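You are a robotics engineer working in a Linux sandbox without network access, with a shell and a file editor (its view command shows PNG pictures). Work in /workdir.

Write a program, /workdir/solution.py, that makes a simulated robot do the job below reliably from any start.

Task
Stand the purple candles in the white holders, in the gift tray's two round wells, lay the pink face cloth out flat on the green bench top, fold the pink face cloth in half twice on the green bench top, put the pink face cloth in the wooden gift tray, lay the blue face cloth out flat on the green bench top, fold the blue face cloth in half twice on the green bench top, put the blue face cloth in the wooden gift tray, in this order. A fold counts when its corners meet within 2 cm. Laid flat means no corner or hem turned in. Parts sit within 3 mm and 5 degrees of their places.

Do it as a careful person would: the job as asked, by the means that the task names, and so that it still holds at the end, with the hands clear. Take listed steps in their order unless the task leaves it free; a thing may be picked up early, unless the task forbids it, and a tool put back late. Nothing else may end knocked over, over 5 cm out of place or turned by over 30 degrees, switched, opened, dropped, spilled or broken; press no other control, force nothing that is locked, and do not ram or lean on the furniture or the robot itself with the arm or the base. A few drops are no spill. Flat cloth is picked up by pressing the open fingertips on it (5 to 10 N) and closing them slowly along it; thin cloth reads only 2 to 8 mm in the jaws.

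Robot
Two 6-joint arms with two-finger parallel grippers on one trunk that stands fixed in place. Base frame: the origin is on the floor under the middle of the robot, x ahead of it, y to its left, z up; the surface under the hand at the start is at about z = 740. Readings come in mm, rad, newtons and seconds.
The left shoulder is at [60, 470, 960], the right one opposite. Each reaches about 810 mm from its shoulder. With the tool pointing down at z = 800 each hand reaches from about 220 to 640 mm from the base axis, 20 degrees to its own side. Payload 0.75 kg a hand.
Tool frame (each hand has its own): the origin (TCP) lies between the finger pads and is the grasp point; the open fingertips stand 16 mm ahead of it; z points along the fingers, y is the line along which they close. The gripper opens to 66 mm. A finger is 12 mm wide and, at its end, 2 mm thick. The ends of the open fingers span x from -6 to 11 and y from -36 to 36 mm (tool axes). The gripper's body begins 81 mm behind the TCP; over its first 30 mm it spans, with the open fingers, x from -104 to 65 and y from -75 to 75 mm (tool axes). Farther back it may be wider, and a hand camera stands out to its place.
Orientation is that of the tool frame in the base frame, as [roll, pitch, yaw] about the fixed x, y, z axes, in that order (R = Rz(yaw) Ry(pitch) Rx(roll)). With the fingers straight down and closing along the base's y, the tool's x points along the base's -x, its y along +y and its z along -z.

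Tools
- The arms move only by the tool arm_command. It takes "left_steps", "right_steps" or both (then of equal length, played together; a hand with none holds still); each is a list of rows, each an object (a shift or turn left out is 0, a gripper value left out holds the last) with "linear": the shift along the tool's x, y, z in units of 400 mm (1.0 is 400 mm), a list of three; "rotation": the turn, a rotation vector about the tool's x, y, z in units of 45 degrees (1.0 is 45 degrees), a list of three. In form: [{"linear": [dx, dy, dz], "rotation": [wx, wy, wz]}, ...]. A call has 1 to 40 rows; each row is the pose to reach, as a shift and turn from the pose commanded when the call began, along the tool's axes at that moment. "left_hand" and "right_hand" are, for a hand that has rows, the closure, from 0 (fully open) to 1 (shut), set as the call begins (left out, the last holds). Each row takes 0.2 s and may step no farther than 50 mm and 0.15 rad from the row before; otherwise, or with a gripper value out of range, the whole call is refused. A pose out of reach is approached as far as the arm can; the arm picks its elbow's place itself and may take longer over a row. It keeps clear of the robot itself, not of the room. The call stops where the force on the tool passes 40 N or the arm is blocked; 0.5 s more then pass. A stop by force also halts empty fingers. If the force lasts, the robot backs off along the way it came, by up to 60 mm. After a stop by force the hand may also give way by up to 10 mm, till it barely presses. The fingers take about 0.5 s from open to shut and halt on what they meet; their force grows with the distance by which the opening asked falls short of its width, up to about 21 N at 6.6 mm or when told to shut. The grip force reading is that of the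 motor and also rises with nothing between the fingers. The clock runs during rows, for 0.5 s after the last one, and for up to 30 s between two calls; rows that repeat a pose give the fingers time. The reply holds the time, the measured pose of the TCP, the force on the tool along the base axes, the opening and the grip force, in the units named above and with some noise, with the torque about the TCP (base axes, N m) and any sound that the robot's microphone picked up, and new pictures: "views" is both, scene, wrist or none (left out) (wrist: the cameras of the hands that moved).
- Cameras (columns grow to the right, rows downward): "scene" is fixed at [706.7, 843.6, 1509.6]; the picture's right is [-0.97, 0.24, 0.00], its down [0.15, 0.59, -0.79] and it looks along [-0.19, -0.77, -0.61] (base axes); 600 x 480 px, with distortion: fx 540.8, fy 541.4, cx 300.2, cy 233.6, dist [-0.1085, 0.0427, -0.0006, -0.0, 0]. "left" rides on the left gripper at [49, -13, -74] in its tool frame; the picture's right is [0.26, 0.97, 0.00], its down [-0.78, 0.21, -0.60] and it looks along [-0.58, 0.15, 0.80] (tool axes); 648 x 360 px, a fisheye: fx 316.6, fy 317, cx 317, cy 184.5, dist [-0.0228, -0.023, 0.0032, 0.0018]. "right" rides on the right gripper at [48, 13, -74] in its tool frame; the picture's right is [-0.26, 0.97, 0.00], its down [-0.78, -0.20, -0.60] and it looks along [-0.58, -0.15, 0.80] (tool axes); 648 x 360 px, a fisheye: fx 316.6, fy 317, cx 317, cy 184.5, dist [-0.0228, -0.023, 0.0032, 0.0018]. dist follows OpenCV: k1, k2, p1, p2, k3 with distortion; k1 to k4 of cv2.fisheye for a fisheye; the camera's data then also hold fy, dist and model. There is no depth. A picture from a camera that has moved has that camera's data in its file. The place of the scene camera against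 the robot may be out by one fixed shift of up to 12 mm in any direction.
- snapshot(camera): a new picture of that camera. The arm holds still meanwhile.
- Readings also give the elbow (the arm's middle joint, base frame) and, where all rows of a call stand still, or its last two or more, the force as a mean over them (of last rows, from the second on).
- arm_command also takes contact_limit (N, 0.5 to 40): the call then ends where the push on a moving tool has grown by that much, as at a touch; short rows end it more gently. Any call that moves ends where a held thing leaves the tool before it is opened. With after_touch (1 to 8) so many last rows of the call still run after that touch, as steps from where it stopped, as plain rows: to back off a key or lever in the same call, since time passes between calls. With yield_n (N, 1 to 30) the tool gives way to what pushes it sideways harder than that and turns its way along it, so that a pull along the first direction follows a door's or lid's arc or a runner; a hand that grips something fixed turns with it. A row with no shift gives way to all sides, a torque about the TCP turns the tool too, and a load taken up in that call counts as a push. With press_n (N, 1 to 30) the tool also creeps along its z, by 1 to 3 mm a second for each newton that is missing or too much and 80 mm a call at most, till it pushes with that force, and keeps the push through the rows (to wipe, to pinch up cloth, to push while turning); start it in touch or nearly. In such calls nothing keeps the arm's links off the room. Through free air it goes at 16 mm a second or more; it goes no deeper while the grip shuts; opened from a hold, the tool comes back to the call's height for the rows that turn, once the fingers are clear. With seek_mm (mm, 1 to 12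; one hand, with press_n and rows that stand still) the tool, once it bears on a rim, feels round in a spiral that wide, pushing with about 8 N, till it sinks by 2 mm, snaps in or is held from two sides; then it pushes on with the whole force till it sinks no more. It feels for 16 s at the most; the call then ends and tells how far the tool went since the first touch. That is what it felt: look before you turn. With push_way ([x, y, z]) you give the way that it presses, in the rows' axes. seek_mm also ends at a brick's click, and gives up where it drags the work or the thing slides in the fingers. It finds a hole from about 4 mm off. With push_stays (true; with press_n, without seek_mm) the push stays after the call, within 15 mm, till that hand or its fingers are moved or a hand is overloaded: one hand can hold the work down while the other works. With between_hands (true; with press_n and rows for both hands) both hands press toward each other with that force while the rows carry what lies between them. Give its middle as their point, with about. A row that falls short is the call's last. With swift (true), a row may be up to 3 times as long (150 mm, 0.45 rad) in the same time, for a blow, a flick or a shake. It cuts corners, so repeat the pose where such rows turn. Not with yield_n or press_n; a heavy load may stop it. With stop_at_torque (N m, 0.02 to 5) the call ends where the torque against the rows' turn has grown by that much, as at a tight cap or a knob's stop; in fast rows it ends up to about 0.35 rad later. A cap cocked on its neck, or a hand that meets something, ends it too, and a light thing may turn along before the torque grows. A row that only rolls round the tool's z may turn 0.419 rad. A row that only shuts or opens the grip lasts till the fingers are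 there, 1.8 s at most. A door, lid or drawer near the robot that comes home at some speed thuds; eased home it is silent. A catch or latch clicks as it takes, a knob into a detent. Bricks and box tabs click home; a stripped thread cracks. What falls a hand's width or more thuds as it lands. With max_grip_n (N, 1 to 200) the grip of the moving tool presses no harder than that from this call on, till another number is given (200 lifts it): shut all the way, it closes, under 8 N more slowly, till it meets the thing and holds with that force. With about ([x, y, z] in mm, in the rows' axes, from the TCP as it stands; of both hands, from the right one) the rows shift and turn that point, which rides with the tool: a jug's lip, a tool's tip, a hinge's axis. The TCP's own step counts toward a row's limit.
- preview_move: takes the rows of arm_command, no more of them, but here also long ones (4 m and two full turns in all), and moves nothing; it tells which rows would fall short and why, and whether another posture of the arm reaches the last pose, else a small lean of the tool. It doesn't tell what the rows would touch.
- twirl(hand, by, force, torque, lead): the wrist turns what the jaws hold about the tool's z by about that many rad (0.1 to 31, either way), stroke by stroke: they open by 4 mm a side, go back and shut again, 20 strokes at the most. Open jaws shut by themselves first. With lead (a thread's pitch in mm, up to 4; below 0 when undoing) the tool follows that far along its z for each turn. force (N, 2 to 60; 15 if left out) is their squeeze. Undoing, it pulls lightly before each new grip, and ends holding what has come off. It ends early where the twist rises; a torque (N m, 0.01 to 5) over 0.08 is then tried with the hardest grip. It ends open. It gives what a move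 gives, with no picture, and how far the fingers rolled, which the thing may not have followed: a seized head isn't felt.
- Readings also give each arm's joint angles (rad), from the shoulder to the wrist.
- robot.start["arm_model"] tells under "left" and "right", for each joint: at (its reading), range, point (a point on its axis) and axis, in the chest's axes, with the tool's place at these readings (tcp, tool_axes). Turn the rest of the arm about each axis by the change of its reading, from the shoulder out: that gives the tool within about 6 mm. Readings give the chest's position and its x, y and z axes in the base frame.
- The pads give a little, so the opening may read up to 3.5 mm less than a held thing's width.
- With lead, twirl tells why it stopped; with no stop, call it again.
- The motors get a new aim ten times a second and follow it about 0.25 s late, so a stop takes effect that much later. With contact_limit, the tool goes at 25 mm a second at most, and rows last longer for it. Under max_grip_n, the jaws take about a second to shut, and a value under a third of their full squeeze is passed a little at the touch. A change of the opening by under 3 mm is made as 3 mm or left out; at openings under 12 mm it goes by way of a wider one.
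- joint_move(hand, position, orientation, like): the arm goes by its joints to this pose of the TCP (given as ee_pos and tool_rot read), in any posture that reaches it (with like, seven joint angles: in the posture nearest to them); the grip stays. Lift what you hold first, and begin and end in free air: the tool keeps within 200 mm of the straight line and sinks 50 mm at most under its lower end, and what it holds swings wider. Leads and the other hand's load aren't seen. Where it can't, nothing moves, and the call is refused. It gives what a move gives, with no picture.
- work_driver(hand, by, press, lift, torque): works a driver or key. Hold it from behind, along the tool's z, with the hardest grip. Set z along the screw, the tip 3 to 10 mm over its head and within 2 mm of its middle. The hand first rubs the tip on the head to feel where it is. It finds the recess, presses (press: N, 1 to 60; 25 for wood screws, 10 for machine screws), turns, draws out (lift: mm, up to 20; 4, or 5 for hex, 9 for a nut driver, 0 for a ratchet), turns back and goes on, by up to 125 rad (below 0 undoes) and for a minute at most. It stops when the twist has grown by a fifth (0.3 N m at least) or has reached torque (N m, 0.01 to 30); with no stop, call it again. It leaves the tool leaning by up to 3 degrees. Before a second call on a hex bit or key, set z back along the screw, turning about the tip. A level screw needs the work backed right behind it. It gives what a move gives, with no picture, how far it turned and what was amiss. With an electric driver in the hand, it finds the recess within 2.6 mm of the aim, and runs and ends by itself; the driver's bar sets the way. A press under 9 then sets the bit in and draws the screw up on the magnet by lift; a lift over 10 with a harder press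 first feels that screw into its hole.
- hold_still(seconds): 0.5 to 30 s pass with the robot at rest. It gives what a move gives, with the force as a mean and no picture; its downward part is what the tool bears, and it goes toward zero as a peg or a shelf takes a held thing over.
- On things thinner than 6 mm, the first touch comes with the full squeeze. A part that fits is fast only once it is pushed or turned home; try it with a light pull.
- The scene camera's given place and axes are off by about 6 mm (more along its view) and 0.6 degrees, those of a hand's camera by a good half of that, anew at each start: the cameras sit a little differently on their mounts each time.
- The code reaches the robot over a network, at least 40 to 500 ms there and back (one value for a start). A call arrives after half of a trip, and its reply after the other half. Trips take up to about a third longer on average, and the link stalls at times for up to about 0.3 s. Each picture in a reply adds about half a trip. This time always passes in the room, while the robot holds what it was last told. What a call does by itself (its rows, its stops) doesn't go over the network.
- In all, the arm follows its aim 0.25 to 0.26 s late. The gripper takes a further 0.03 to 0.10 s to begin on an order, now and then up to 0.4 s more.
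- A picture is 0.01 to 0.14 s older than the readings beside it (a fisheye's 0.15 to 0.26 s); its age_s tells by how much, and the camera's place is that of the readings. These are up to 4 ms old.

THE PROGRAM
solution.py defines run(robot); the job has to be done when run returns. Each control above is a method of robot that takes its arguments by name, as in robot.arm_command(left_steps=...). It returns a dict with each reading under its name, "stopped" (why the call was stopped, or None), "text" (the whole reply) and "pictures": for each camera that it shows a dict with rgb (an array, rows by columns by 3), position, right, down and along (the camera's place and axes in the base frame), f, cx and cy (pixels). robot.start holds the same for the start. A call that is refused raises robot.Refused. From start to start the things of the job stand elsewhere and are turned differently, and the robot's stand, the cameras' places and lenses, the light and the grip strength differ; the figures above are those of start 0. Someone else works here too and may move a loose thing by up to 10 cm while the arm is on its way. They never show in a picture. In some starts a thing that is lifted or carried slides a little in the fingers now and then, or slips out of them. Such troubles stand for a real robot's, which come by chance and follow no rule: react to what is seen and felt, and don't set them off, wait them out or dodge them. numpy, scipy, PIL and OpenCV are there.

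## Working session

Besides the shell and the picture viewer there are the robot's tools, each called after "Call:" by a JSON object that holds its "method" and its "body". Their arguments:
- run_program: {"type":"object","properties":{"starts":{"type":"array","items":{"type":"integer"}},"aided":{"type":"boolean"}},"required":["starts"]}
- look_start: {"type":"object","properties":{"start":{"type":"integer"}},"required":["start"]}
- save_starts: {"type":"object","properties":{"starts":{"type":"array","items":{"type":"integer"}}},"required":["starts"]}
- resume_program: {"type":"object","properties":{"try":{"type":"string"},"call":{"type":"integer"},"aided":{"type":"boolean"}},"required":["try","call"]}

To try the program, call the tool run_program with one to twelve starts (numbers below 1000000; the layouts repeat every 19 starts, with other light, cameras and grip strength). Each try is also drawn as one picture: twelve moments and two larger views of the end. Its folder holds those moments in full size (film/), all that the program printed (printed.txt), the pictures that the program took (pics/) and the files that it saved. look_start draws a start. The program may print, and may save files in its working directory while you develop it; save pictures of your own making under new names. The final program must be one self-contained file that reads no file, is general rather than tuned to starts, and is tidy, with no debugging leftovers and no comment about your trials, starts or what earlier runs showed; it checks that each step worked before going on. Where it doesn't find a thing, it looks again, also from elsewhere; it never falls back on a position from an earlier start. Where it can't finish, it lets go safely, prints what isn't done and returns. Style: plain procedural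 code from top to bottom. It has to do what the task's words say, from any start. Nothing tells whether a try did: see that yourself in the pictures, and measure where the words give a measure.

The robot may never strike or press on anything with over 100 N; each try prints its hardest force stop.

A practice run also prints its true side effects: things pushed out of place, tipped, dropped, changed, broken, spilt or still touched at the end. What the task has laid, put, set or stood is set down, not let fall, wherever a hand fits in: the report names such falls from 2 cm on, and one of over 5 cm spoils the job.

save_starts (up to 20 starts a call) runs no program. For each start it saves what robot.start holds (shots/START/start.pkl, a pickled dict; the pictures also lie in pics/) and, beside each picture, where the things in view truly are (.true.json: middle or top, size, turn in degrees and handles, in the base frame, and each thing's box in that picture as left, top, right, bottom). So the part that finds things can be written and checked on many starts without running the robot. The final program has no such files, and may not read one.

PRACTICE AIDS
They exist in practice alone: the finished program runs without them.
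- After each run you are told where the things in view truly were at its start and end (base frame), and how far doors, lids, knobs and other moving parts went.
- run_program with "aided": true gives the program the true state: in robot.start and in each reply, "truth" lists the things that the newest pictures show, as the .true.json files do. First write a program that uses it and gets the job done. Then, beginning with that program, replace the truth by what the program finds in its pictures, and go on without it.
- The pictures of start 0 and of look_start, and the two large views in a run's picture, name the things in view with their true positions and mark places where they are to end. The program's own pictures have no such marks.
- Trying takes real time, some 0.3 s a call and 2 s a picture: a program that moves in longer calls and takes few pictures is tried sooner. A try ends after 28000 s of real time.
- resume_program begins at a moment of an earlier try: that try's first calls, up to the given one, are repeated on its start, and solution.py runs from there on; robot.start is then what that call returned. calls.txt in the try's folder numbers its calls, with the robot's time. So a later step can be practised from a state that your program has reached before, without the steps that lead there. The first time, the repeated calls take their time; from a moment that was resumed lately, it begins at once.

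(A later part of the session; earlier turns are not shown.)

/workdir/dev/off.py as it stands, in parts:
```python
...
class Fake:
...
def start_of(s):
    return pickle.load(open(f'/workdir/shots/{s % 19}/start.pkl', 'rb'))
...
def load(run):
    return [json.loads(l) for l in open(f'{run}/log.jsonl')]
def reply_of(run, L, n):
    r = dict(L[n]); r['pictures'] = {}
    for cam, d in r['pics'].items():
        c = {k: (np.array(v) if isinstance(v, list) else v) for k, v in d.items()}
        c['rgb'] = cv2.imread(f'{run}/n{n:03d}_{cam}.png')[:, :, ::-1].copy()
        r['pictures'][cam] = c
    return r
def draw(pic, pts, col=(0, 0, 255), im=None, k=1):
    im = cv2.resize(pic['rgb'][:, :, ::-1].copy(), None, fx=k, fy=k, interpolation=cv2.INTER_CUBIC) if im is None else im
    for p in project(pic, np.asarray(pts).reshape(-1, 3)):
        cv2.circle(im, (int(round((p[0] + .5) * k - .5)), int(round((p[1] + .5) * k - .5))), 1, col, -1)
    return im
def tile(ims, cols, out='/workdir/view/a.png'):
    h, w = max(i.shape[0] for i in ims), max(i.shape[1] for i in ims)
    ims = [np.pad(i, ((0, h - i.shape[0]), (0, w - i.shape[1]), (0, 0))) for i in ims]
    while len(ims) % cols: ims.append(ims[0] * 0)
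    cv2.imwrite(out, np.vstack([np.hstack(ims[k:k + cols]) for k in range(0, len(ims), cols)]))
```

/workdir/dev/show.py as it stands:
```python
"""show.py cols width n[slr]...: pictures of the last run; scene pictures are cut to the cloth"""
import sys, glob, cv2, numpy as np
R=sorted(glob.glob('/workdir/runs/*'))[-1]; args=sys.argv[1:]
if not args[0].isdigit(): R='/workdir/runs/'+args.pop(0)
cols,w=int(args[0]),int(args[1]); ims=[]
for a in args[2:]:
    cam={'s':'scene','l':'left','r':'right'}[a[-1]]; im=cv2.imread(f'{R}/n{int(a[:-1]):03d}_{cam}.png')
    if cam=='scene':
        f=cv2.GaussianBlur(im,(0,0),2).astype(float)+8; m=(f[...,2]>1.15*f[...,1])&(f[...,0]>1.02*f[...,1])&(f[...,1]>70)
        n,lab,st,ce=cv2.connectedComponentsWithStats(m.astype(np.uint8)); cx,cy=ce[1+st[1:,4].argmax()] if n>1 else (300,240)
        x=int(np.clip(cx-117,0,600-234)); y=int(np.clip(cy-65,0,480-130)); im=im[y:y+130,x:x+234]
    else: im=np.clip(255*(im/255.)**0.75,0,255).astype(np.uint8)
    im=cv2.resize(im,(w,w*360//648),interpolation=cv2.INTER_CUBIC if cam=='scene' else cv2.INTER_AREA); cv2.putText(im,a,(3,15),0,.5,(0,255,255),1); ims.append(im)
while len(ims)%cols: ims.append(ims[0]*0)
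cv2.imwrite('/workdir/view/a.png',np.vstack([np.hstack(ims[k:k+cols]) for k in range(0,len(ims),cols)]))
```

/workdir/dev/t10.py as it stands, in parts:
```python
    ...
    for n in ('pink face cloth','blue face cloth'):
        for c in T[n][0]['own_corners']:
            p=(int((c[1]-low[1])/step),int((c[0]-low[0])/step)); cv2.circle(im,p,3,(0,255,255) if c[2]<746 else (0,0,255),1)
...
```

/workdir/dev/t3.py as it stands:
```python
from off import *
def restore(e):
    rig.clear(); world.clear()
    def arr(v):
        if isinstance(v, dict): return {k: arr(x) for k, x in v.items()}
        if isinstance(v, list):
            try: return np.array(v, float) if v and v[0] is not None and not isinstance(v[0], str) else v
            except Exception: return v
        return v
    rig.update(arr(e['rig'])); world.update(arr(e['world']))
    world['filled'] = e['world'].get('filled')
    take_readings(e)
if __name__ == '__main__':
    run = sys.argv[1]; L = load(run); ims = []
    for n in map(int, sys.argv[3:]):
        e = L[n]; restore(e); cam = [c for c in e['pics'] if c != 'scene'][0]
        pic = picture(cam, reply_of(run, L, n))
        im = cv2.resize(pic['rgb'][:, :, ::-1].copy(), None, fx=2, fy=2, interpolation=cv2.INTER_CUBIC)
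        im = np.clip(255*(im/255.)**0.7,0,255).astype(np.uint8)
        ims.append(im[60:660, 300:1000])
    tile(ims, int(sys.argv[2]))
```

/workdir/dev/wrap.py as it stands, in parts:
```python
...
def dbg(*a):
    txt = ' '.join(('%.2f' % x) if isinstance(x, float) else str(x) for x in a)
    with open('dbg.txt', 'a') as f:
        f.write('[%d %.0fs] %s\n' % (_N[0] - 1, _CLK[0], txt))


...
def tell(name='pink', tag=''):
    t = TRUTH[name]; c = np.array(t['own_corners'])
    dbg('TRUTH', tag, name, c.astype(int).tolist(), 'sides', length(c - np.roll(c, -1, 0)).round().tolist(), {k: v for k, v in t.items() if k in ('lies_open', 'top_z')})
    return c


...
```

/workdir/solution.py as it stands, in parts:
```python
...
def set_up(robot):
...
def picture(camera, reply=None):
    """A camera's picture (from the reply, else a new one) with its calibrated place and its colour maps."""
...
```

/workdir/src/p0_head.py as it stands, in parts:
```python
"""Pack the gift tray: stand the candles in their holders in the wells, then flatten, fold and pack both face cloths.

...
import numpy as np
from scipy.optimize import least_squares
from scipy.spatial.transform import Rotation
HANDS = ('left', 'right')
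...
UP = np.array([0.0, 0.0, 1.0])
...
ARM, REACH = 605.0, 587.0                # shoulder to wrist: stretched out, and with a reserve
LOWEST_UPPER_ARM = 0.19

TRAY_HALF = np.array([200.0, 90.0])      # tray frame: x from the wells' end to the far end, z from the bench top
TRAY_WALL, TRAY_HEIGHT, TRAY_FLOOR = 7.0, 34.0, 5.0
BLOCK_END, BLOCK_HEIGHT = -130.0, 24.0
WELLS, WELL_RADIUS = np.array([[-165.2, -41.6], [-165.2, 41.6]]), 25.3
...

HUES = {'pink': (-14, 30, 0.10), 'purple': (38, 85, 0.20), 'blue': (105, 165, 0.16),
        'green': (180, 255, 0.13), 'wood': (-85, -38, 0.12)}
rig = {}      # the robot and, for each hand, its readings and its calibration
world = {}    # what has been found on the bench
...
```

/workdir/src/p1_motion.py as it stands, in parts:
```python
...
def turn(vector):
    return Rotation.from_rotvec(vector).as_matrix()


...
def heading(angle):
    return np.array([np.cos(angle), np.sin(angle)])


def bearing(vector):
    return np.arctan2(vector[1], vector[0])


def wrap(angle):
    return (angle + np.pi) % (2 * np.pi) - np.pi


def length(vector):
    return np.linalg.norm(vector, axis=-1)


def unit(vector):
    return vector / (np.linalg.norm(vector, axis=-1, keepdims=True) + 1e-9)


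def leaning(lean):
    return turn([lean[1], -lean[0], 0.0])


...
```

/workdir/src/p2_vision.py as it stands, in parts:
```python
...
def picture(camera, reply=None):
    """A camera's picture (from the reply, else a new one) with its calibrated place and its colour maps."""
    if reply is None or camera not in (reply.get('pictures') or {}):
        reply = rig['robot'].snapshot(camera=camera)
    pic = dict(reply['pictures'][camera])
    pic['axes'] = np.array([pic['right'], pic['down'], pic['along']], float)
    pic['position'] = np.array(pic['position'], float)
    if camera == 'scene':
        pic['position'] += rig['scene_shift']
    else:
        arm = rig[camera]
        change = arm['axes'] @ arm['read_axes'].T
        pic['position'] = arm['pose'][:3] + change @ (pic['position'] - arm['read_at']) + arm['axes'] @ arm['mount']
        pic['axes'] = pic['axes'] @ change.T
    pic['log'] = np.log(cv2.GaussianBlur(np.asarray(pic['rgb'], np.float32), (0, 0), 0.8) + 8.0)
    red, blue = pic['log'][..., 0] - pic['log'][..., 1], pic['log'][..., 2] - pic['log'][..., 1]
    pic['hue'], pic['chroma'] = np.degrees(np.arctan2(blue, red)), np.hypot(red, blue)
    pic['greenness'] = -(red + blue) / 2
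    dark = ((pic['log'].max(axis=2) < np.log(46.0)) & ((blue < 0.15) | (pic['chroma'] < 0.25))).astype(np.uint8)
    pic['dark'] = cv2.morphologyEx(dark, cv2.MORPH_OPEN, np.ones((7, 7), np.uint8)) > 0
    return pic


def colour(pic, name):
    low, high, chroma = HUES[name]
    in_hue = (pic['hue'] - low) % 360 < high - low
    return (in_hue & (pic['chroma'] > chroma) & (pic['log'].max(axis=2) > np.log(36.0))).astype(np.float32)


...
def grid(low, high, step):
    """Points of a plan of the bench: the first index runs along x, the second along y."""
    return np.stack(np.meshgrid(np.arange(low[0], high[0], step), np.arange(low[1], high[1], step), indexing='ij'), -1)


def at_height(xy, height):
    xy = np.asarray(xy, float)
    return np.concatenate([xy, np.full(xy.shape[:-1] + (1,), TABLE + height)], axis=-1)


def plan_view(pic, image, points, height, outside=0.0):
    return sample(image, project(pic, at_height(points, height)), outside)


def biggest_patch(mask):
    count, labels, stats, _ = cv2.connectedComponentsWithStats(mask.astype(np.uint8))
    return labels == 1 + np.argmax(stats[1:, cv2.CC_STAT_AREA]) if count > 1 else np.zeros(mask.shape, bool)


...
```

View /workdir/view/a.png

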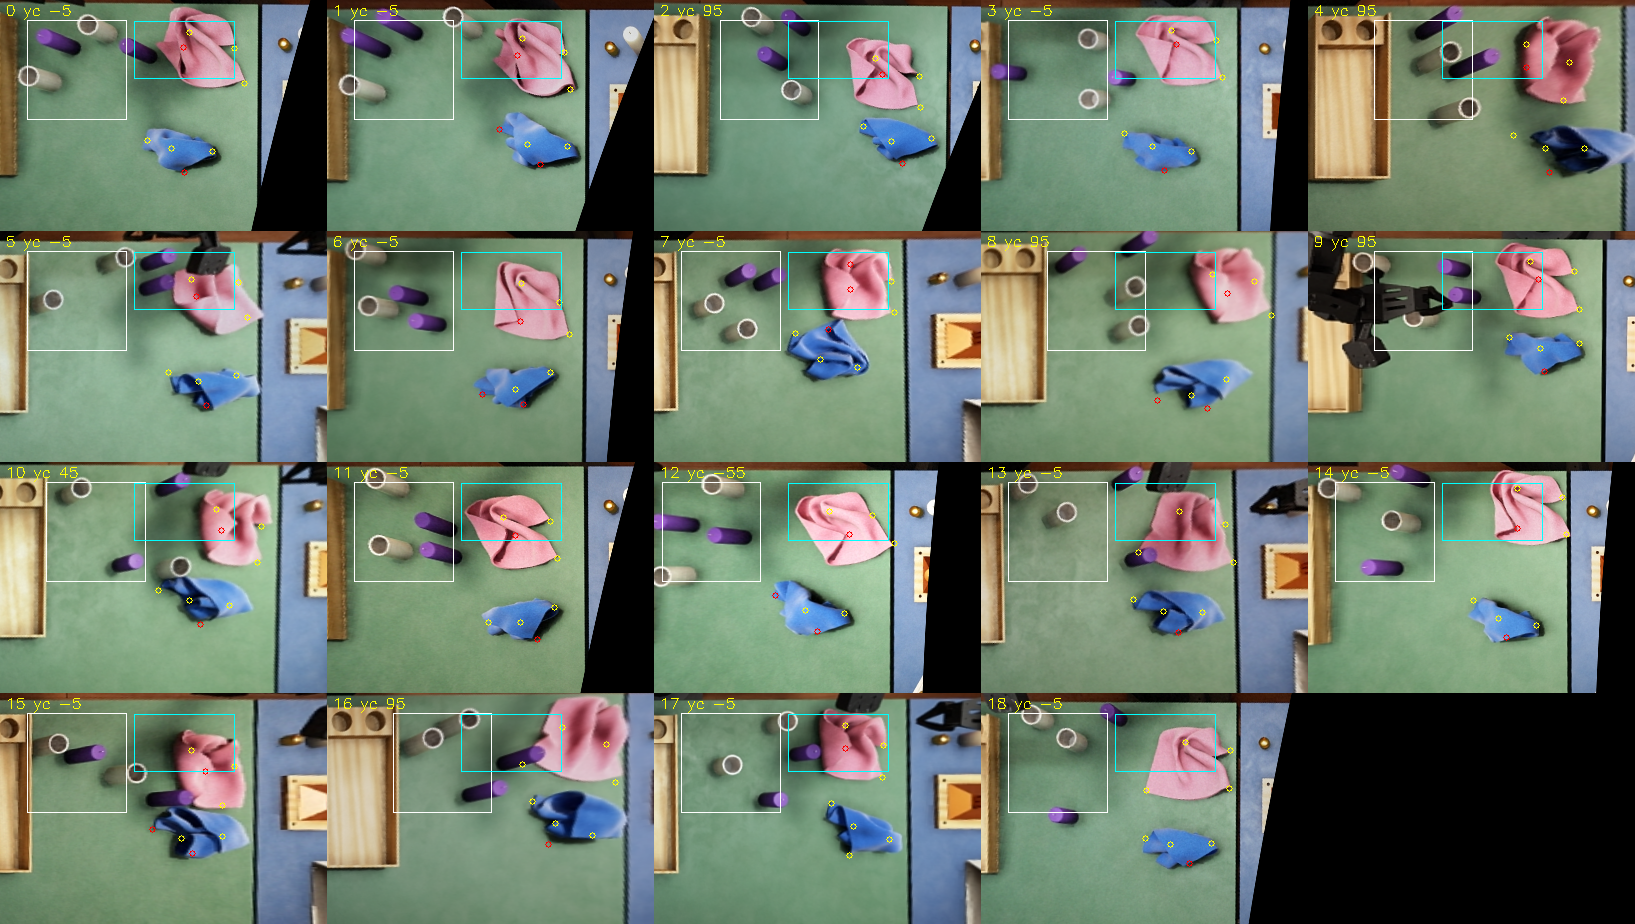

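```bash
cd /workdir/dev && cat c1.py; python3 - <<'E'
from off import *
st=start_of(0); print(st['arm_model']['left'])
ims=[]
for s in range(19):
    p=start_of(s)['pictures']['scene']; print(s, np.round(p['position']), np.round(p['along'],2), round(p['f']), np.round(start_of(s)['chest position']))
for s in (2,4):
    st=start_of(s); set_up(Fake(st)); pic=picture('scene',st)
    im=cv2.resize(np.clip(255*(pic['rgb'][:,:,::-1]/255.)**0.5,0,255).astype(np.uint8),None,fx=1.3,fy=1.3)
    for z,col in ((740,(0,0,255)),(850,(0,255,255)),(960,(255,0,0))):
        pts=np.array([[170,y,z] for y in range(-500,501,100)],float)
        draw(pic,pts,col,im,1.3)
    ims.append(im)
tile(ims,2)
E
grep -h "kite\|TRUTH" ../runs/011_start*/dbg.txt | head -20; grep -n "def run" -A45 ../runs/011_start2/solution.py 2>/dev/null | head -70; ls ../runs/011_start2 | grep -v png
```

```text
def closing_yaw(hand, xy, across):
    yaw = bearing(across) + np.pi / 2
    return yaw + np.pi * (np.cos(yaw - arm_bearing(hand, xy)) < 0)


def pinch(hand, xy, yaw, opening=50.0, press=7.0, height=8.0):
    lean = needed_lean(hand, at_height(xy, 0.0))
    go(hand, raised(hand, 110.0), pose_at(hand, at_height(xy, 110.0), yaw, lean), grip=opening)
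    go(hand, pose_at(hand, at_height(xy, 50.0), yaw, lean), rest=1, views='wrist')
    go(hand, pose_at(hand, at_height(xy, height), yaw, lean), speed=100.0)
    r = stay([hand], 6, press_n=press, views='wrist')
    dbg('pressed', tip_of(rig[hand]['pose']), r[hand + '_wrist_force'])
    r = stay([hand], 6, grip=0.0, press_n=press, views='wrist')
    dbg('closed', tip_of(rig[hand]['pose']), r[hand + '_wrist_force'], rig[hand]['width'])


def run(robot):
    resume(robot)
    robot.snapshot(camera='scene')
    c = tell()
    mid = np.array(TRUTH['pink']['centre'])[:2] if 'centre' in TRUTH['pink'] else c.mean(0)[:2]
    go('left', pose_at('left', at_height(mid - [60, 0], 240.0), 0.0, (0.3, 0.0)), rest=2, views='wrist', grip=OPEN)
    out = unit(c[3, :2] - mid)
    xy = c[3, :2] - 15 * out
    yaw = closing_yaw('left', xy, out)
    pinch('left', xy, yaw)
    go('left', raised('left', 100.0), rest=1, views='both'); tell()
    go('left', pose_at('left', [400, 280, 1150], yaw), rest=4, views='both'); tell()
    dbg(tip_of(rig['left']['pose']), rig['left']['width'])
    go('right', pose_at('right', [330, -60, 980], 1.2, 0.9 * heading(1.2)), rest=2, views='wrist', grip=OPEN)
    park(['right'])
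    go('left', pose_at('left', [330, 20, 1130], yaw - 0.8, (0.1, -0.2)), pose_at('left', [330, 50, 1020], yaw - 0.8, (0.1, -0.1)), pose_at('left', [380, 330, 770], yaw - 0.8), pose_at('left', [385, 370, 750], yaw - 0.8), rest=1, views='both'); tell()
    stay(['left'], 2, grip=50.0)
    go('left', raised('left', 100.0), pose_at('left', [300, 200, 1000], 0.0, (0.3, 0.0)), rest=2, views='wrist', grip=OPEN); tell()
    park(views='scene'); tell()
{'at': [0.62675, 0.24609, 0.0, 1.43344, 0.00209, 1.47655, 0.62343], 'range': [[-3.05433, 3.05433], [-1.81514, 1.22173], [0.0, 0.0], [0.03491, 3.10669], [-3.05433, 3.05433], [-1.8326, 2.19911], [-3.05433, 3.05433]], 'point': [[60.0, 470.0, -48.0], [60.0, 470.0, 0.0], [60.0, 470.0, 0.0], [166.0, 393.2, 276.4], [327.0, 276.6, 254.7], [407.5, 218.3, 243.9], [406.2, 219.0, 139.1]], 'axis': [[0.0, 0.0, -1.0], [0.5865, 0.8099, 0.0], [0.0, 0.0, 0.0], [0.5865, 0.8099, 0.0], [-0.8051, 0.5831, 0.1086], [0.5864, 0.8101, -0.002], [0.013, -0.0068, 0.9999]], 'slides': [False, False, False, False, False, False, False], 'tcp': [405.0, 219.7, 44.1], 'tool_axes': [[-0.9999, 0.0023, 0.0122], [0.0024, 1.0, 0.0068], [-0.0122, 0.0068, -0.9999]]}
0 [ 707.  844. 1510.] [-0.19 -0.77 -0.61] 541 [ -0.   0. 960.]
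1 [ 793.  869. 1444.] [-0.28 -0.8  -0.54] 527 [  0.  -0. 960.]
2 [ 777.  738. 1712.] [-0.23 -0.6  -0.77] 536 [ -0.   0. 960.]
3 [ 514.  698. 1699.] [-0.06 -0.62 -0.78] 474 [  0.   0. 960.]
4 [ 794. -773. 1400.] [-0.29  0.72 -0.64] 460 [ -0.  -0. 960.]
5 [ 711. -950. 1945.] [-0.15  0.57 -0.81] 589 [  0.   0. 960.]
6 [ 595.  799. 1541.] [-0.08 -0.74 -0.67] 485 [ -0.  -0. 960.]
7 [ 697. -679. 1659.] [-0.2   0.49 -0.85] 429 [  0.  -0. 960.]
8 [ 767. -645. 1592.] [-0.28  0.53 -0.8 ] 423 [  0.  -0. 960.]
9 [ 516. 1056. 1898.] [ 0.01 -0.66 -0.75] 589 [  0.   0. 960.]
10 [ 676. -611. 1688.] [-0.19  0.47 -0.86] 432 [  0.  -0. 960.]
11 [ 689.  844. 1450.] [-0.18 -0.8  -0.58] 531 [  0.  -0. 960.]
12 [ 496.  854. 1471.] [-0.06 -0.81 -0.59] 519 [  0.  -0. 960.]
13 [ 698. -604. 1751.] [-0.21  0.38 -0.9 ] 413 [ -0.  -0. 960.]
14 [ 542.  844. 1509.] [-0.06 -0.77 -0.64] 492 [ -0.  -0. 960.]
15 [  587. -1146.  1707.] [-0.04  0.76 -0.64] 589 [  0.   0. 960.]
16 [ 709. -775. 1469.] [-0.19  0.72 -0.67] 478 [ -0.  -0. 960.]
17 [ 509. -624. 1777.] [ 0.04  0.5  -0.86] 541 [  0.   0. 960.]
18 [ 645.  639. 1752.] [-0.1  -0.58 -0.81] 498 [  0.   0. 960.]
[126 233s] TRUTH  pink [[397, 430, 743], [354, 312, 743], [409, 326, 773], [492, 419, 743]] sides [126.0, 64.0, 128.0, 96.0] {'top_z': 791.0, 'lies_open': 0.4}
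[131 245s] TRUTH hang 3 pink [[354, 66, 888], [401, 91, 785], [403, 32, 907], [388, 64, 1115]] sides [116.0, 136.0, 211.0, 230.0] {'top_z': 1127.0, 'lies_open': 0.15}
[134 254s] TRUTH laid pink [[310, 142, 743], [411, 22, 750], [490, 121, 749], [392, 347, 743]] sides [157.0, 127.0, 246.0, 221.0] {'top_z': 784.0, 'lies_open': 0.62}
[139 266s] TRUTH hang 1 pink [[361, 13, 895], [386, 65, 1120], [451, 69, 885], [396, 94, 764]] sides [232.0, 244.0, 135.0, 158.0] {'top_z': 1120.0, 'lies_open': 0.16}
[142 276s] TRUTH laid pink [[362, 250, 743], [370, 344, 765], [426, 97, 766], [380, 2, 748]] sides [97.0, 253.0, 107.0, 249.0] {'top_z': 768.0, 'lies_open': 0.45}
[147 289s] TRUTH hang 3 pink [[389, 54, 881], [375, 41, 771], [366, 121, 910], [385, 62, 1113]] sides [112.0, 161.0, 212.0, 232.0] {'top_z': 1124.0, 'lies_open': 0.14}
[150 299s] TRUTH laid pink [[479, 198, 770], [419, 20, 747], [257, 136, 743], [384, 354, 752]] sides [189.0, 199.0, 252.0, 184.0] {'top_z': 776.0, 'lies_open': 0.61}
[155 311s] TRUTH hang 1 pink [[378, 20, 867], [386, 63, 1110], [365, 107, 933], [415, 79, 798]] sides [247.0, 184.0, 147.0, 98.0] {'top_z': 1125.0, 'lies_open': 0.16}
[158 321s] TRUTH laid pink [[371, 84, 756], [366, 340, 743], [371, 219, 743], [408, 15, 743]] sides [256.0, 121.0, 207.0, 79.0] {'top_z': 766.0, 'lies_open': 0.57}
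[163 334s] TRUTH hang 3 pink [[372, 114, 897], [419, 15, 767], [332, 44, 886], [388, 58, 1108]] sides [170.0, 150.0, 229.0, 219.0] {'top_z': 1116.0, 'lies_open': 0.16}
[166 342s] TRUTH laid pink [[405, 202, 743], [407, -49, 743], [347, 187, 743], [381, 283, 755]] sides [251.0, 244.0, 103.0, 85.0] {'top_z': 780.0, 'lies_open': 0.48}
[171 355s] TRUTH hang 1 pink [[430, 28, 887], [384, 60, 1116], [298, 12, 904], [396, 108, 784]] sides [236.0, 234.0, 182.0, 135.0] {'top_z': 1124.0, 'lies_open': 0.15}
[174 364s] TRUTH laid pink [[451, 60, 752], [365, 288, 748], [298, 59, 752], [420, 51, 744]] sides [244.0, 239.0, 123.0, 33.0] {'top_z': 786.0, 'lies_open': 0.38}
[97 168s] TRUTH  pink [[393, 386, 743], [358, 266, 743], [466, 160, 743], [492, 406, 743]] sides [125.0, 151.0, 247.0, 101.0] {'top_z': 797.0, 'lies_open': 0.53}
[102 180s] TRUTH hang 2 pink [[374, 50, 763], [351, 50, 874], [375, 67, 1113], [416, 139, 893]] sides [113.0, 241.0, 235.0, 163.0] {'top_z': 1119.0, 'lies_open': 0.12}
[105 189s] TRUTH laid pink [[421, 5, 747], [342, 136, 748], [407, 341, 746], [424, 179, 746]] sides [153.0, 215.0, 163.0, 174.0] {'top_z': 774.0, 'lies_open': 0.56}
[110 201s] TRUTH hang 0 pink [[374, 72, 1126], [415, 63, 882], [409, 41, 769], [375, 127, 886]] sides [248.0, 115.0, 149.0, 246.0] {'top_z': 1126.0, 'lies_open': 0.13}
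[113 210s] TRUTH laid pink [[381, 348, 744], [449, 137, 755], [391, -9, 743], [368, 188, 743]] sides [222.0, 158.0, 198.0, 161.0] {'top_z': 771.0, 'lies_open': 0.51}
[118 222s] TRUTH hang 2 pink [[379, 115, 769], [382, 110, 884], [377, 70, 1123], [429, 34, 893]] sides [115.0, 242.0, 239.0, 156.0] {'top_z': 1123.0, 'lies_open': 0.13}
[121 232s] TRUTH laid pink [[303, -2, 743], [433, 176, 743], [404, 343, 765], [473, 108, 743]] sides [220.0, 171.0, 246.0, 202.0] {'top_z': 769.0, 'lies_open': 0.53}
903:def run(robot):
904-    set_up(robot)
905-    survey()
906-    stand_candles()
907-    park(views='scene')
908-    dbg('CANDLES DONE')
909-    c = tell()
910-    mid = np.array(TRUTH['pink']['centre'])[:2]
911-    k = int(np.argmax(length(c[:, :2] - mid) - 20 * (c[:, 2] - 743)))
912-    out = unit(c[k, :2] - mid)
913-    for n, twist in enumerate([0, 0, 0.6, -0.6, 0, 0]):
914-        xy = c[k, :2] - 12 * out
915-        if pinch_pose('left', at_height(xy, 0), out) is None or length(pinch_pose('left', at_height(xy, 0), out)[4:]) > 0.7:
916-            out = heading(arm_bearing('left', xy) + np.pi / 2); out *= np.sign(out @ (xy - c[:, :2].mean(0))); xy = c[k, :2] - 12 * out
917-        pinch({'left': (xy, out)}, opening=46.0, look=False)
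918-        yaw = twist
919-        go('left', raised('left', 150.0), reach('left', [390, 60, 1120], yaw), rest=4, views='both'); h = tell(tag='hang %d' % k)
920-        tip = tip_of(rig['left']['pose'])
921-        dbg('REL', ((h - h[k]) @ turn(UP * yaw)).round().astype(int).tolist(), rig['left']['width'])
922-        y1 = min(330.0, world['bench'][1][1] - 30)
923-        if n < 4:
924-            go('left', reach('left', [390, y1 - 380, 1090], yaw), reach('left', [390, y1 - 340, 1065], yaw), reach('left', [390, y1 - 170, 905], yaw), reach('left', [390, y1, 756], yaw, (0, -0.4)), speed=170.0)
925-        else:
926-            go('left', reach('left', [390, y1 - 330, 1090], yaw), reach('left', [390, y1 - 230, 975], yaw), reach('left', [390, y1 - 190, 880], yaw), reach('left', [390, y1 - 60, 756], yaw, (0, -0.4)), speed=170.0)
927-        stay(['left'], 2, grip=50.0)
928-        park(views='scene'); c = tell(tag='laid')
929-        k = (k + 2) % 4
930-        out = unit(c[k, :2] - np.array(TRUTH['pink']['centre'])[:2])
931-
932-
933-# ======== development only ========
934-import json as _json, time as _time, traceback as _tb, pickle as _pk
935-_N = [0]; _T0 = [0]; TRUTH = {}; _CLK = [0]
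936-np.set_printoptions(precision=1, suppress=True, linewidth=200)
937-
938-
939-def dbg(*a):
940-    txt = ' '.join(('%.2f' % x) if isinstance(x, float) else str(x) for x in a)
941-    with open('dbg.txt', 'a') as f:
942-        f.write('[%d %.0fs] %s\n' % (_N[0] - 1, _CLK[0], txt))
943-
944-
945-def dump(name, **k):
946-    with open('d%03d_%s.pkl' % (_N[0] - 1, name), 'wb') as f:
947-        _pk.dump(k, f)
948-
--
1014:def run(robot):
1015-    try:
1016-        _run(_Proxy(robot))
1017-    except Exception:
1018-        dbg(_tb.format_exc()); print(_tb.format_exc()[-700:])
1019-    print('real %.0f s' % (_time.time() - _T0[0]))
calls.txt
dbg.txt
film
log.jsonl
pics
printed.txt
solution.py
```

View /workdir/view/a.png

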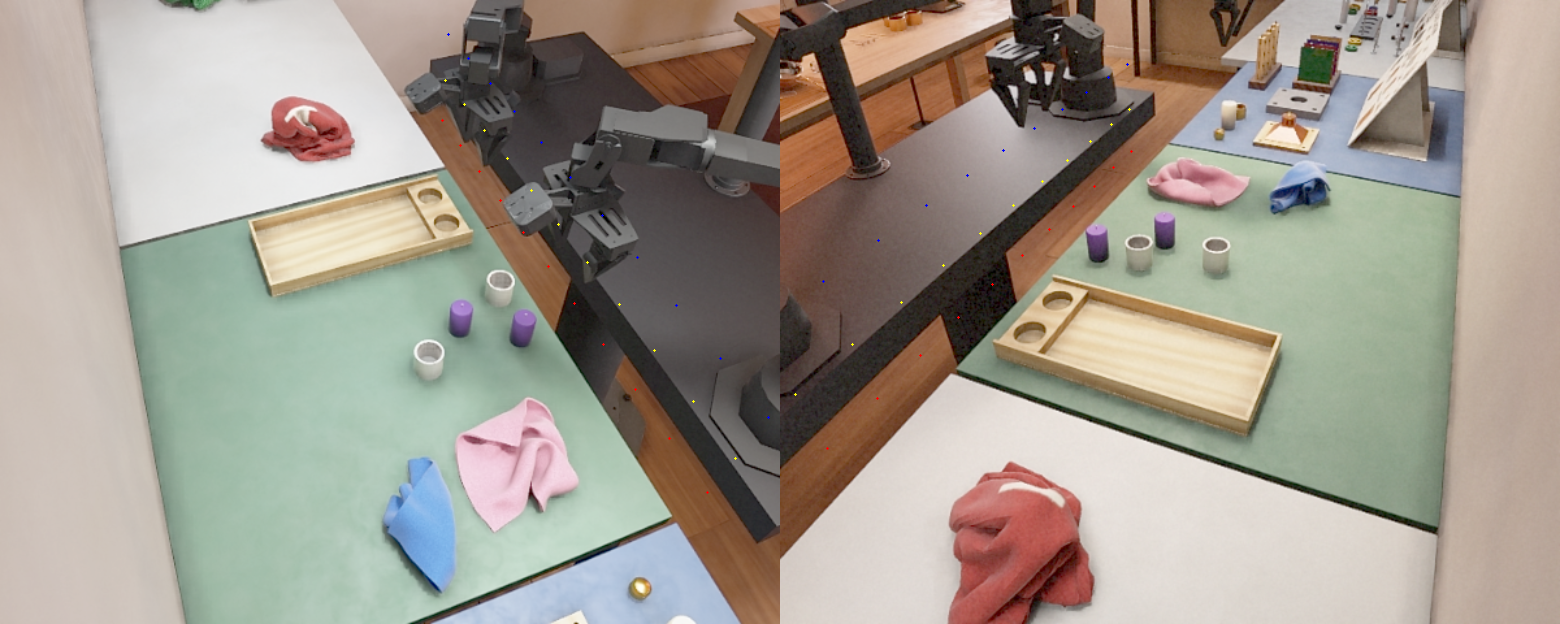

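```bash
cd /workdir && awk '/^def run/{c++} c==1{print} /development only/{exit}' runs/016_start2/solution.py | head -40; grep -v quiet runs/016_start2/dbg.txt | sed "s/array//g; s/  */ /g; s/'//g" | cut -c1-200 | head -16; ls runs/016_start2/*.png | xargs -n1 basename | tr '\n' ' '; awk '/^def run/{c++} c==1{print} /development only/{exit}' runs/012_start2/solution.py | head -30
```

```text
def run(robot):
    resume(robot)
    rig['left']['shift'][2] -= 5; update_pose('left')
    park(views='scene'); tell()
    fr, nr, nl, fl = truth_xy('pink')
    h = unit(fl - fr); n = np.array([-h[1], h[0]])
    g = {'left': fl - 17 * h + 3 * n, 'right': fr + 17 * h + 3 * n}
    poses = pinch2({'left': (g['left'], bearing(-h), n), 'right': (g['right'], bearing(h) - 0.3, n)})
    def goal():
        fr, nr, nl, fl = truth_xy('pink')
        h2 = unit(nl - nr); n2 = np.array([-h2[1], h2[0]])
        return {'left': nl - 17 * h2 - 12 * n2, 'right': nr + 17 * h2 - 12 * n2}
    t = goal(); tell(tag='pinched')
    def at(k, z):
        yaw = {'left': poses['left'][3], 'right': poses['right'][3] + 0.6 * k}
        return {a: pose_at(a, at_height(g[a] + k * (t[a] - g[a]), z), yaw[a], poses[a][4:] * (1 - k) + k * 0.2 * heading(yaw[a])) for a in HANDS}
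    through(at(0.06, 35), at(0.25, 78), at(0.5, 95), at(0.72, 78), at(0.86, 40), speed=120.0, rest=1, views='both'); tell(tag='near')
    t = goal()
    through(at(0.97, 26), at(1.0, 12), speed=60.0, rest=1, views='both'); tell(tag='down')
    stay(HANDS, 2, grip=30.0)
    move({k: [raised(k, 60.0)] for k in HANDS}, views='both', rest=1); tell(tag='let go')
    park(views='scene'); tell(tag='fold 1')
    c = truth_xy('pink')
    a, b = (c[2] + c[3]) / 2, (c[0] + c[1]) / 2
    h = unit(a - b); n = np.array([h[1], -h[0]])
    g2 = a + 58 * n - 3 * h
    p = pinch2({'left': (g2, bearing(n), -h)}, opening=36.0, roll=0.2, least=0.0)['left']
    def goal2():
        c = truth_xy('pink')
        return (c[0] + c[1]) / 2 + 58 * n + 12 * h
    t2 = goal2(); tell(tag='pinched')
    at2 = lambda k, z: reach('left', at_height(g2 + k * (t2 - g2), z), p[3])
    go('left', at2(0.06, 35), at2(0.25, 78), at2(0.5, 95), at2(0.72, 82), at2(0.86, 50), speed=120.0, rest=1, views='both'); tell(tag='near')
    t2 = goal2()
    go('left', at2(0.97, 36), at2(1.0, 22), speed=60.0, rest=1, views='both'); tell(tag='down')
    stay(['left'], 2, grip=40.0)
    go('left', raised('left', 70.0), views='both', rest=1); tell(tag='let go')
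    park(views='scene'); tell(tag='fold 2')


[2 286s] TRUTH pink [[545, -62, 743], [287, -75, 746], [280, 182, 752], [530, 192, 750]] sides [258.0, 257.0, 250.0, 255.0] {top_z: 752.0, lies_open: 1.0}
[2 286s] pinch {left: ([528. , 175.1, 756.3, -1.5, 0. , -0.2]), right: ([540.2, -48.6, 755.9, 1.3, 0.1, 0.4])}
[6 296s] left down [1.1 2.4 3.8] pressed [3.2 1.6 2.4] F [-0.8, 1.5, 10.8] closed [ 4.1 -0.3 3.5] [-4.1, 2.4, 8.3] W 3.20
[6 296s] right down [0.6 0.1 7.7] pressed [2.3 2. 2.1] F [-9.2, -7.7, 9.9] closed [2. 3.9 2.1] [-9.9, -7.1, 10.2] W 2.00
[6 296s] TRUTH pinched pink [[543, -50, 745], [309, -76, 746], [299, 181, 751], [528, 187, 753]] sides [235.0, 257.0, 229.0, 238.0] {top_z: 753.0, lies_open: 0.96}
[7 300s] TRUTH near pink [[353, -68, 774], [301, -74, 746], [295, 183, 751], [334, 176, 782]] sides [59.0, 257.0, 50.0, 245.0] {top_z: 782.0, lies_open: 0.54}
[8 303s] TRUTH down pink [[317, -63, 755], [300, -73, 746], [292, 183, 750], [306, 178, 761]] sides [22.0, 256.0, 18.0, 241.0] {top_z: 761.0, lies_open: 0.52}
[10 306s] TRUTH let go pink [[311, -68, 754], [303, -72, 746], [293, 184, 751], [298, 182, 756]] sides [12.0, 256.0, 7.0, 250.0] {top_z: 759.0, lies_open: 0.52}
[11 311s] TRUTH fold 1 pink [[311, -68, 754], [303, -72, 746], [293, 184, 751], [298, 182, 756]] sides [12.0, 256.0, 7.0, 250.0] {top_z: 759.0, lies_open: 0.52}
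[11 311s] pinch {left: ([356.4, 185.9, 759.3, 0. , 0. , -0.2])}
[15 320s] left down [0.8 1.8 7.2] pressed [0.9 1.7 2.4] F [-1.5, 1.4, 10.6] closed [ 2. -0.1 4.7] [-1.2, 0.9, 9.8] W 6.20
[15 320s] TRUTH pinched pink [[306, -49, 754], [298, -55, 746], [298, 200, 751], [308, 202, 762]] sides [13.0, 255.0, 15.0, 251.0] {top_z: 762.0, lies_open: 0.5}
[16 324s] TRUTH near pink [[306, -49, 754], [298, -55, 746], [297, 4, 798], [309, 9, 809]] sides [13.0, 79.0, 17.0, 80.0] {top_z: 816.0, lies_open: 0.29}
[17 326s] TRUTH down pink [[307, -51, 752], [299, -57, 746], [305, -39, 778], [315, -40, 787]] sides [12.0, 37.0, 13.0, 38.0] {top_z: 789.0, lies_open: 0.26}
[19 329s] TRUTH let go pink [[306, -51, 750], [299, -57, 745], [297, -45, 762], [303, -68, 756]] sides [10.0, 21.0, 25.0, 18.0] {top_z: 785.0, lies_open: 0.28}
[20 333s] TRUTH fold 2 pink [[306, -51, 750], [299, -57, 745], [297, -45, 762], [303, -68, 756]] sides [10.0, 21.0, 25.0, 18.0] {top_z: 785.0, lies_open: 0.28}
film.png n000_scene.png n002_scene.png n003_left.png n003_right.png n005_left.png n005_right.png n006_left.png n006_right.png n007_left.png n007_right.png n007_scene.png n008_left.png n008_right.png n008_scene.png n010_left.png n010_right.png n010_scene.png n011_scene.png n012_left.png n014_left.png n015_left.png n016_left.png n016_scene.png n017_left.png n017_scene.png n019_left.png n019_scene.png n020_scene.png def run(robot):
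    resume(robot)
    park(views='scene'); tell()
    c = truth_xy('pink')
    y0 = world['tray'][1] + 285 - 45
    r, l = c[1], c[2]
    h = unit(l - r); n = np.array([-h[1], h[0]])
    pinch({'left': (l - 15 * h + 10 * n, bearing(-h)), 'right': (r + 15 * h + 10 * n, bearing(h))}, least=0.25)
    move({k: [raised(k, 200.0)] for k in HANDS}, views='scene'); tell(tag='up')
    through(both(450, y0, 290, 215), rest=2, views='both'); tell(tag='hang')
    through(both(610, y0, 280, 222), rest=2, views='both'); tell(tag='far')
    through(both(470, y0, 160, 222), views='scene', speed=150.0); tell(tag='half')
    through(both(340, y0, 40, 222), both(300, y0, 6, 222), speed=150.0, rest=1, views='both'); tell(tag='down')
    stay(HANDS, 2, grip=40.0)
    move({k: [raised(k, 60.0)] for k in HANDS}, views='both', rest=1); tell(tag='let go')
    park(views='scene'); tell(tag='laid')


# ======== development only ========
```

```bash
cd /workdir && python3 dev/show.py 016_start2 3 520 3l 3r 6l 7l 7r 6r 8l 8r 10l
```

```text
(no output)
```

View /workdir/view/a.png

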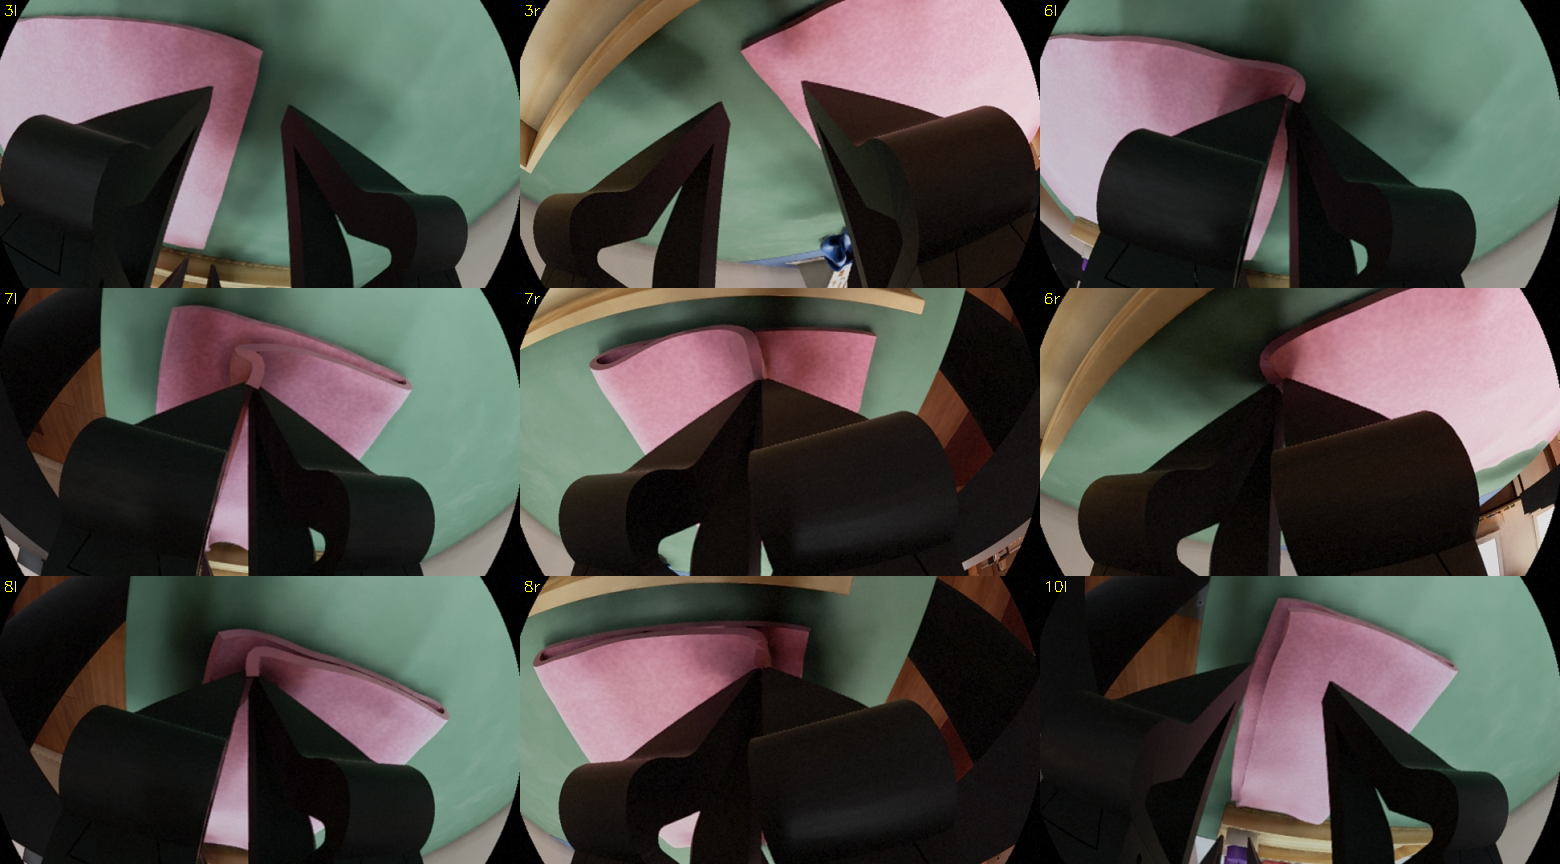

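```bash
cd /workdir && python3 - <<'E'
s=open('src/p0_head.py').read()
s=s.replace("""HUES = {""","""CLOTH, LAYER = 257.0, 5.5                # a face cloth's side and thickness
SPOTS = {'pink': 108.0, 'blue': -45.0}   # where along the tray each cloth is to lie

HUES = {""")
s=s.replace("""LOWEST_UPPER_ARM = 0.19
""","""LOWEST_UPPER_ARM = 0.19
STAND_FRONT = 170.0
HULL = np.array([[x, y * sign, z] for sign in (-1, 1) for x, y, z in   # outermost points of a hand, tool frame
                 [(85, 25, -85), (80, 25, -115), (-104, 25, -90), (0, 75, -85), (35, 35, -200), (-35, 35, -200)]], float)
""")
s=s.replace("from scipy.optimize import","from scipy.ndimage import maximum_filter1d\nfrom scipy.optimize import")
open('src/p0_head.py','w').write(s)
s=open('src/p1_motion.py').read()
s=s.replace("""def leaning(lean):""","""def turned(vector, angle):
    return turn(UP * angle)[:2, :2] @ vector


def leaning(lean):""")
open('src/p1_motion.py','w').write(s)
s=open('src/p2_vision.py').read()
s=s.replace("""    pic = dict(reply['pictures'][camera])
""","""    pic = dict(reply['pictures'][camera], camera=camera)
""")
open('src/p2_vision.py','w').write(s)
E
cat > src/p4_seecloth.py <<'E'
# ---------------------------------------------------------------- seeing cloth

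def cloth_plan(pic, name, points, foot=0.0):
    """For points of a plan: +1 under the cloth, -1 beside it and 0 where the picture doesn't tell."""
    other = (pic['greenness'] > 0.08) | (pic['log'].max(axis=2) > np.log(50.0))
    signs = np.where(colour(pic, name) > 0, 1.0, -1.0 * other)
    plan = np.minimum(plan_view(pic, signs, points, foot), plan_view(pic, signs, points, foot + LAYER))
    low, high = world['bench']
    known = np.all((points > low - [60.0, -4.0]) & (points < high + [0.0, -4.0 if name == 'blue' else 60.0]), axis=-1)
    if pic['camera'] in HANDS:
        rays = (at_height(points, foot) - pic['position']) @ rig[pic['camera']]['axes']
        known &= rays[..., 0] > -0.42 * rays[..., 2]   # farther on, the fingers are in the way
    return (plan * known).astype(np.float32)


def cloth_outline(pic, name, foot=0.0):
    """The cloth's outline on the bench, counterclockwise in steps of 2 mm; None if it doesn't show."""
    low = world['bench'][0] - 60.0
    plan = cloth_plan(pic, name, grid(low, world['bench'][1] + 60.0, 1.5), foot)
    patch = biggest_patch(cv2.GaussianBlur(plan, (0, 0), 1.0) > 0.1)
    if patch.sum() < 1500:
        return None
    contours, _ = cv2.findContours(patch.astype(np.uint8), cv2.RETR_EXTERNAL, cv2.CHAIN_APPROX_NONE)
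    points = low + 1.5 * max(contours, key=len)[:, 0, ::-1]
    points = sum(np.roll(points, k, axis=0) for k in (-1, 0, 1)) / 3
    way = np.r_[0.0, np.cumsum(length(np.diff(points, axis=0)))]
    return np.stack([np.interp(np.arange(0.0, way[-1], 2.0), way, values) for values in points.T], axis=1)


def area(outline):
    return cv2.contourArea(outline.astype(np.float32))


def side_of(direction, way):
    """An edge's direction and the direction into the cloth, for an edge that runs with (1) or against (-1) the outline."""
    return unit(direction), turned(unit(direction), way * np.pi / 2)


def outline_corners(outline):
    """The outline's corners, each with its two sides and with how much it looks like a corner of the cloth (0 to 1)."""
    def chords(near, far):
        return [np.roll(outline, -way * far, axis=0) - np.roll(outline, -way * near, axis=0) for way in (1, -1)]

    def bends(near, far):
        after, before = chords(near, far)
        return wrap(bearing(after.T) - bearing(-before.T))

    bend, sharp, true_bend = bends(0, 10), bends(1, 6), bends(3, 16)
    corners = []
    for index in np.flatnonzero((bend == maximum_filter1d(bend, 21, mode='wrap')) & (bend > 0.55)):
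        sides = [side_of(chord[index], way) for chord, way in zip(chords(3, 16), (1, -1))]
        rightness = np.interp(true_bend[index], [0.7, 1.15, 1.45, 1.8, 2.4], [0.05, 0.4, 1.0, 1.0, 0.6])
        sharpness = np.clip(sharp[index] / max(true_bend[index], 0.7) / 0.85, 0.3, 1.0)
        place = outline[index] - 3.0 * unit(sides[0][0] + sides[1][0])
        corners.append({'index': index, 'place': place, 'sides': sides, 'inset': 17.0, 'merit': rightness * sharpness})
    return corners


def straight_run(outline, index, way):
    """The points of the outline from one of them on, as far as they keep close to a straight line."""
    points = outline[(index + way * np.arange(min(150, len(outline) // 2))) % len(outline)] - outline[index]
    count = 2
    while count < len(points) and np.abs(points[:count] @ turned(unit(points[count]), np.pi / 2)).max() < 9.0:
        count += 1
    return outline[index] + points[:count]


def rectangle(outline, forward=(1.0, 0.0)):
    """The outline as a rectangle: its middle, its axis nearest to forward, its sides along and across that, and its misfit."""
    angle = np.radians(cv2.minAreaRect(outline.astype(np.float32))[2])
    axis = max((heading(angle + k * np.pi / 2) for k in range(4)), key=lambda direction: direction @ forward)
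    axes = np.array([axis, turned(axis, np.pi / 2)])
    local = outline @ axes.T
    low, high = np.percentile(local, [8, 92], axis=0)
    beyond = np.maximum(low - local, local - high).max(axis=1)
    gaps = [length(local - corner).min() for corner in itertools.product(*zip(low, high))]
    return {'middle': (low + high) / 2 @ axes, 'axes': axes, 'sides': high - low,
            'misfit': max(np.abs(beyond).max(), max(gaps))}


def corner_of(shape, far, left, inset):
    """A rectangle's corner (far and left are 1 or -1), held across the side that runs to the left or the right."""
    forward, sideways = -far * shape['axes'][0], -left * shape['axes'][1]
    place = shape['middle'] + shape['sides'] / 2 * [far, left] @ shape['axes']
    return {'place': place, 'sides': [(sideways, forward), (forward, sideways)], 'inset': inset}


def edge_hold(place, side):
    return {'place': place, 'sides': [side, (-side[0], side[1])], 'inset': 0.0}


def other_side(hold):
    return {**hold, 'sides': hold['sides'][::-1]}


def sight_hold(pic, name, hold, search, swing=0.45):
    """Put a corner or a point of an edge where the picture shows it; False if there is none near."""
    is_corner, arm = hold['inset'] > 0.0, 28 if pic['camera'] in HANDS else 50
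    offsets = grid([-search - arm] * 2, [search + arm + 1] * 2, 1.0)
    plan = cloth_plan(pic, name, hold['place'] + offsets)
    window, total = grid((-arm, -arm), (arm + 1, arm + 1), 1.0), 0.0
    for along, inward in hold['sides']:
        responses = []
        for angle in np.linspace(-swing, swing, 9):
            u, v = window @ turned(along, angle), window @ turned(inward, angle)
            kernel = ((u > 0) & (u < arm) & (np.abs(v) < 5.0)) * np.clip(v, -1.0, 1.0)
            responses.append(cv2.filter2D(plan, -1, kernel / np.abs(kernel).sum()) - 0.1 * abs(angle))
        total = total + np.max(responses, axis=0) / 2
    astray = length(offsets) > search if is_corner else np.abs(offsets @ hold['sides'][0][0]) > 1.0
    scores = (total - 0.15 * (length(offsets) / search) ** 2 - 9.0 * astray).ravel()
    best = scores.argmax()
    dbg('quiet sight', pic['camera'], hold['place'], offsets.reshape(-1, 2)[best], float(total.ravel()[best]))
    if total.ravel()[best] < 0.5:
        return False
    hold['place'] = hold['place'] + offsets.reshape(-1, 2)[best]
    return True


E
cd dev && cat > t11.py <<'E'
from t3 import *
def view(run,L,n,name='pink',low=(230,-130),high=(700,480),step=1.6):
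    restore(L[n]); pic=picture('scene',reply_of(run,L,n))
    im=plan_view(pic,pic['rgb'][:,:,::-1].astype(np.float32),grid(low,high,step),3.0).astype(np.uint8)
    f=lambda p:(int((p[1]-low[1])/step),int((p[0]-low[0])/step))
    o=cloth_outline(pic,name)
    if o is not None:
        assert cv2.contourArea(o.astype(np.float32),True)>0
        for p in o[::2]: cv2.circle(im,f(p),0,(255,255,255),1)
        for c in outline_corners(o):
            for (a,i),way in zip(c['sides'],(1,-1)):
                cv2.line(im,f(c['place']),f(c['place']+25*a),(255,0,0),1)
                r=straight_run(o,c['index'],way)
                if length(r[-1]-r[0])>130 and c['merit']>0.4: cv2.line(im,f(r[0]-4*i),f(r[-1]-4*i),(0,128,255),1)
            cv2.putText(im,'%.1f'%c['merit'],f(c['place']),0,.45,(0,0,0),1)
        R=rectangle(o); cv2.putText(im,'%d %d m%d a%.2f'%(*R['sides'],R['misfit'],area(o)/257**2),(5,30),0,.45,(0,255,255),1)
    for t in L[n].get('truth') or []:
        if t['name']==name+' face cloth':
            for c in t['own_corners']: cv2.circle(im,f(c),3,(0,255,255) if c[2]<746 else (0,0,255),1)
    cv2.putText(im,'%s %d'%(run[-11:],n),(5,15),0,.45,(0,255,255),1)
    return im
if __name__=='__main__':
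    ims=[]
    for run in ['011_start2','011_start3','011_start10','011_start13']:
        run='../runs/'+run; L=load(run)
        ns=[int(l[1:].split()[0]) for l in open(run+'/dbg.txt') if 'TRUTH laid' in l]
        for n in ns[:4]: ims.append(view(run,L,n))
    for run,n in (('016_start2',2),('016_start2',11),('017_start2',19),('023_start2',17)):
        run='../runs/'+run; ims.append(view(run,load(run),n))
    tile(ims,4)
E
time python3 t11.py
```

```text
real	0m5.266s
user	0m3.944s
sys	0m0.843s
```

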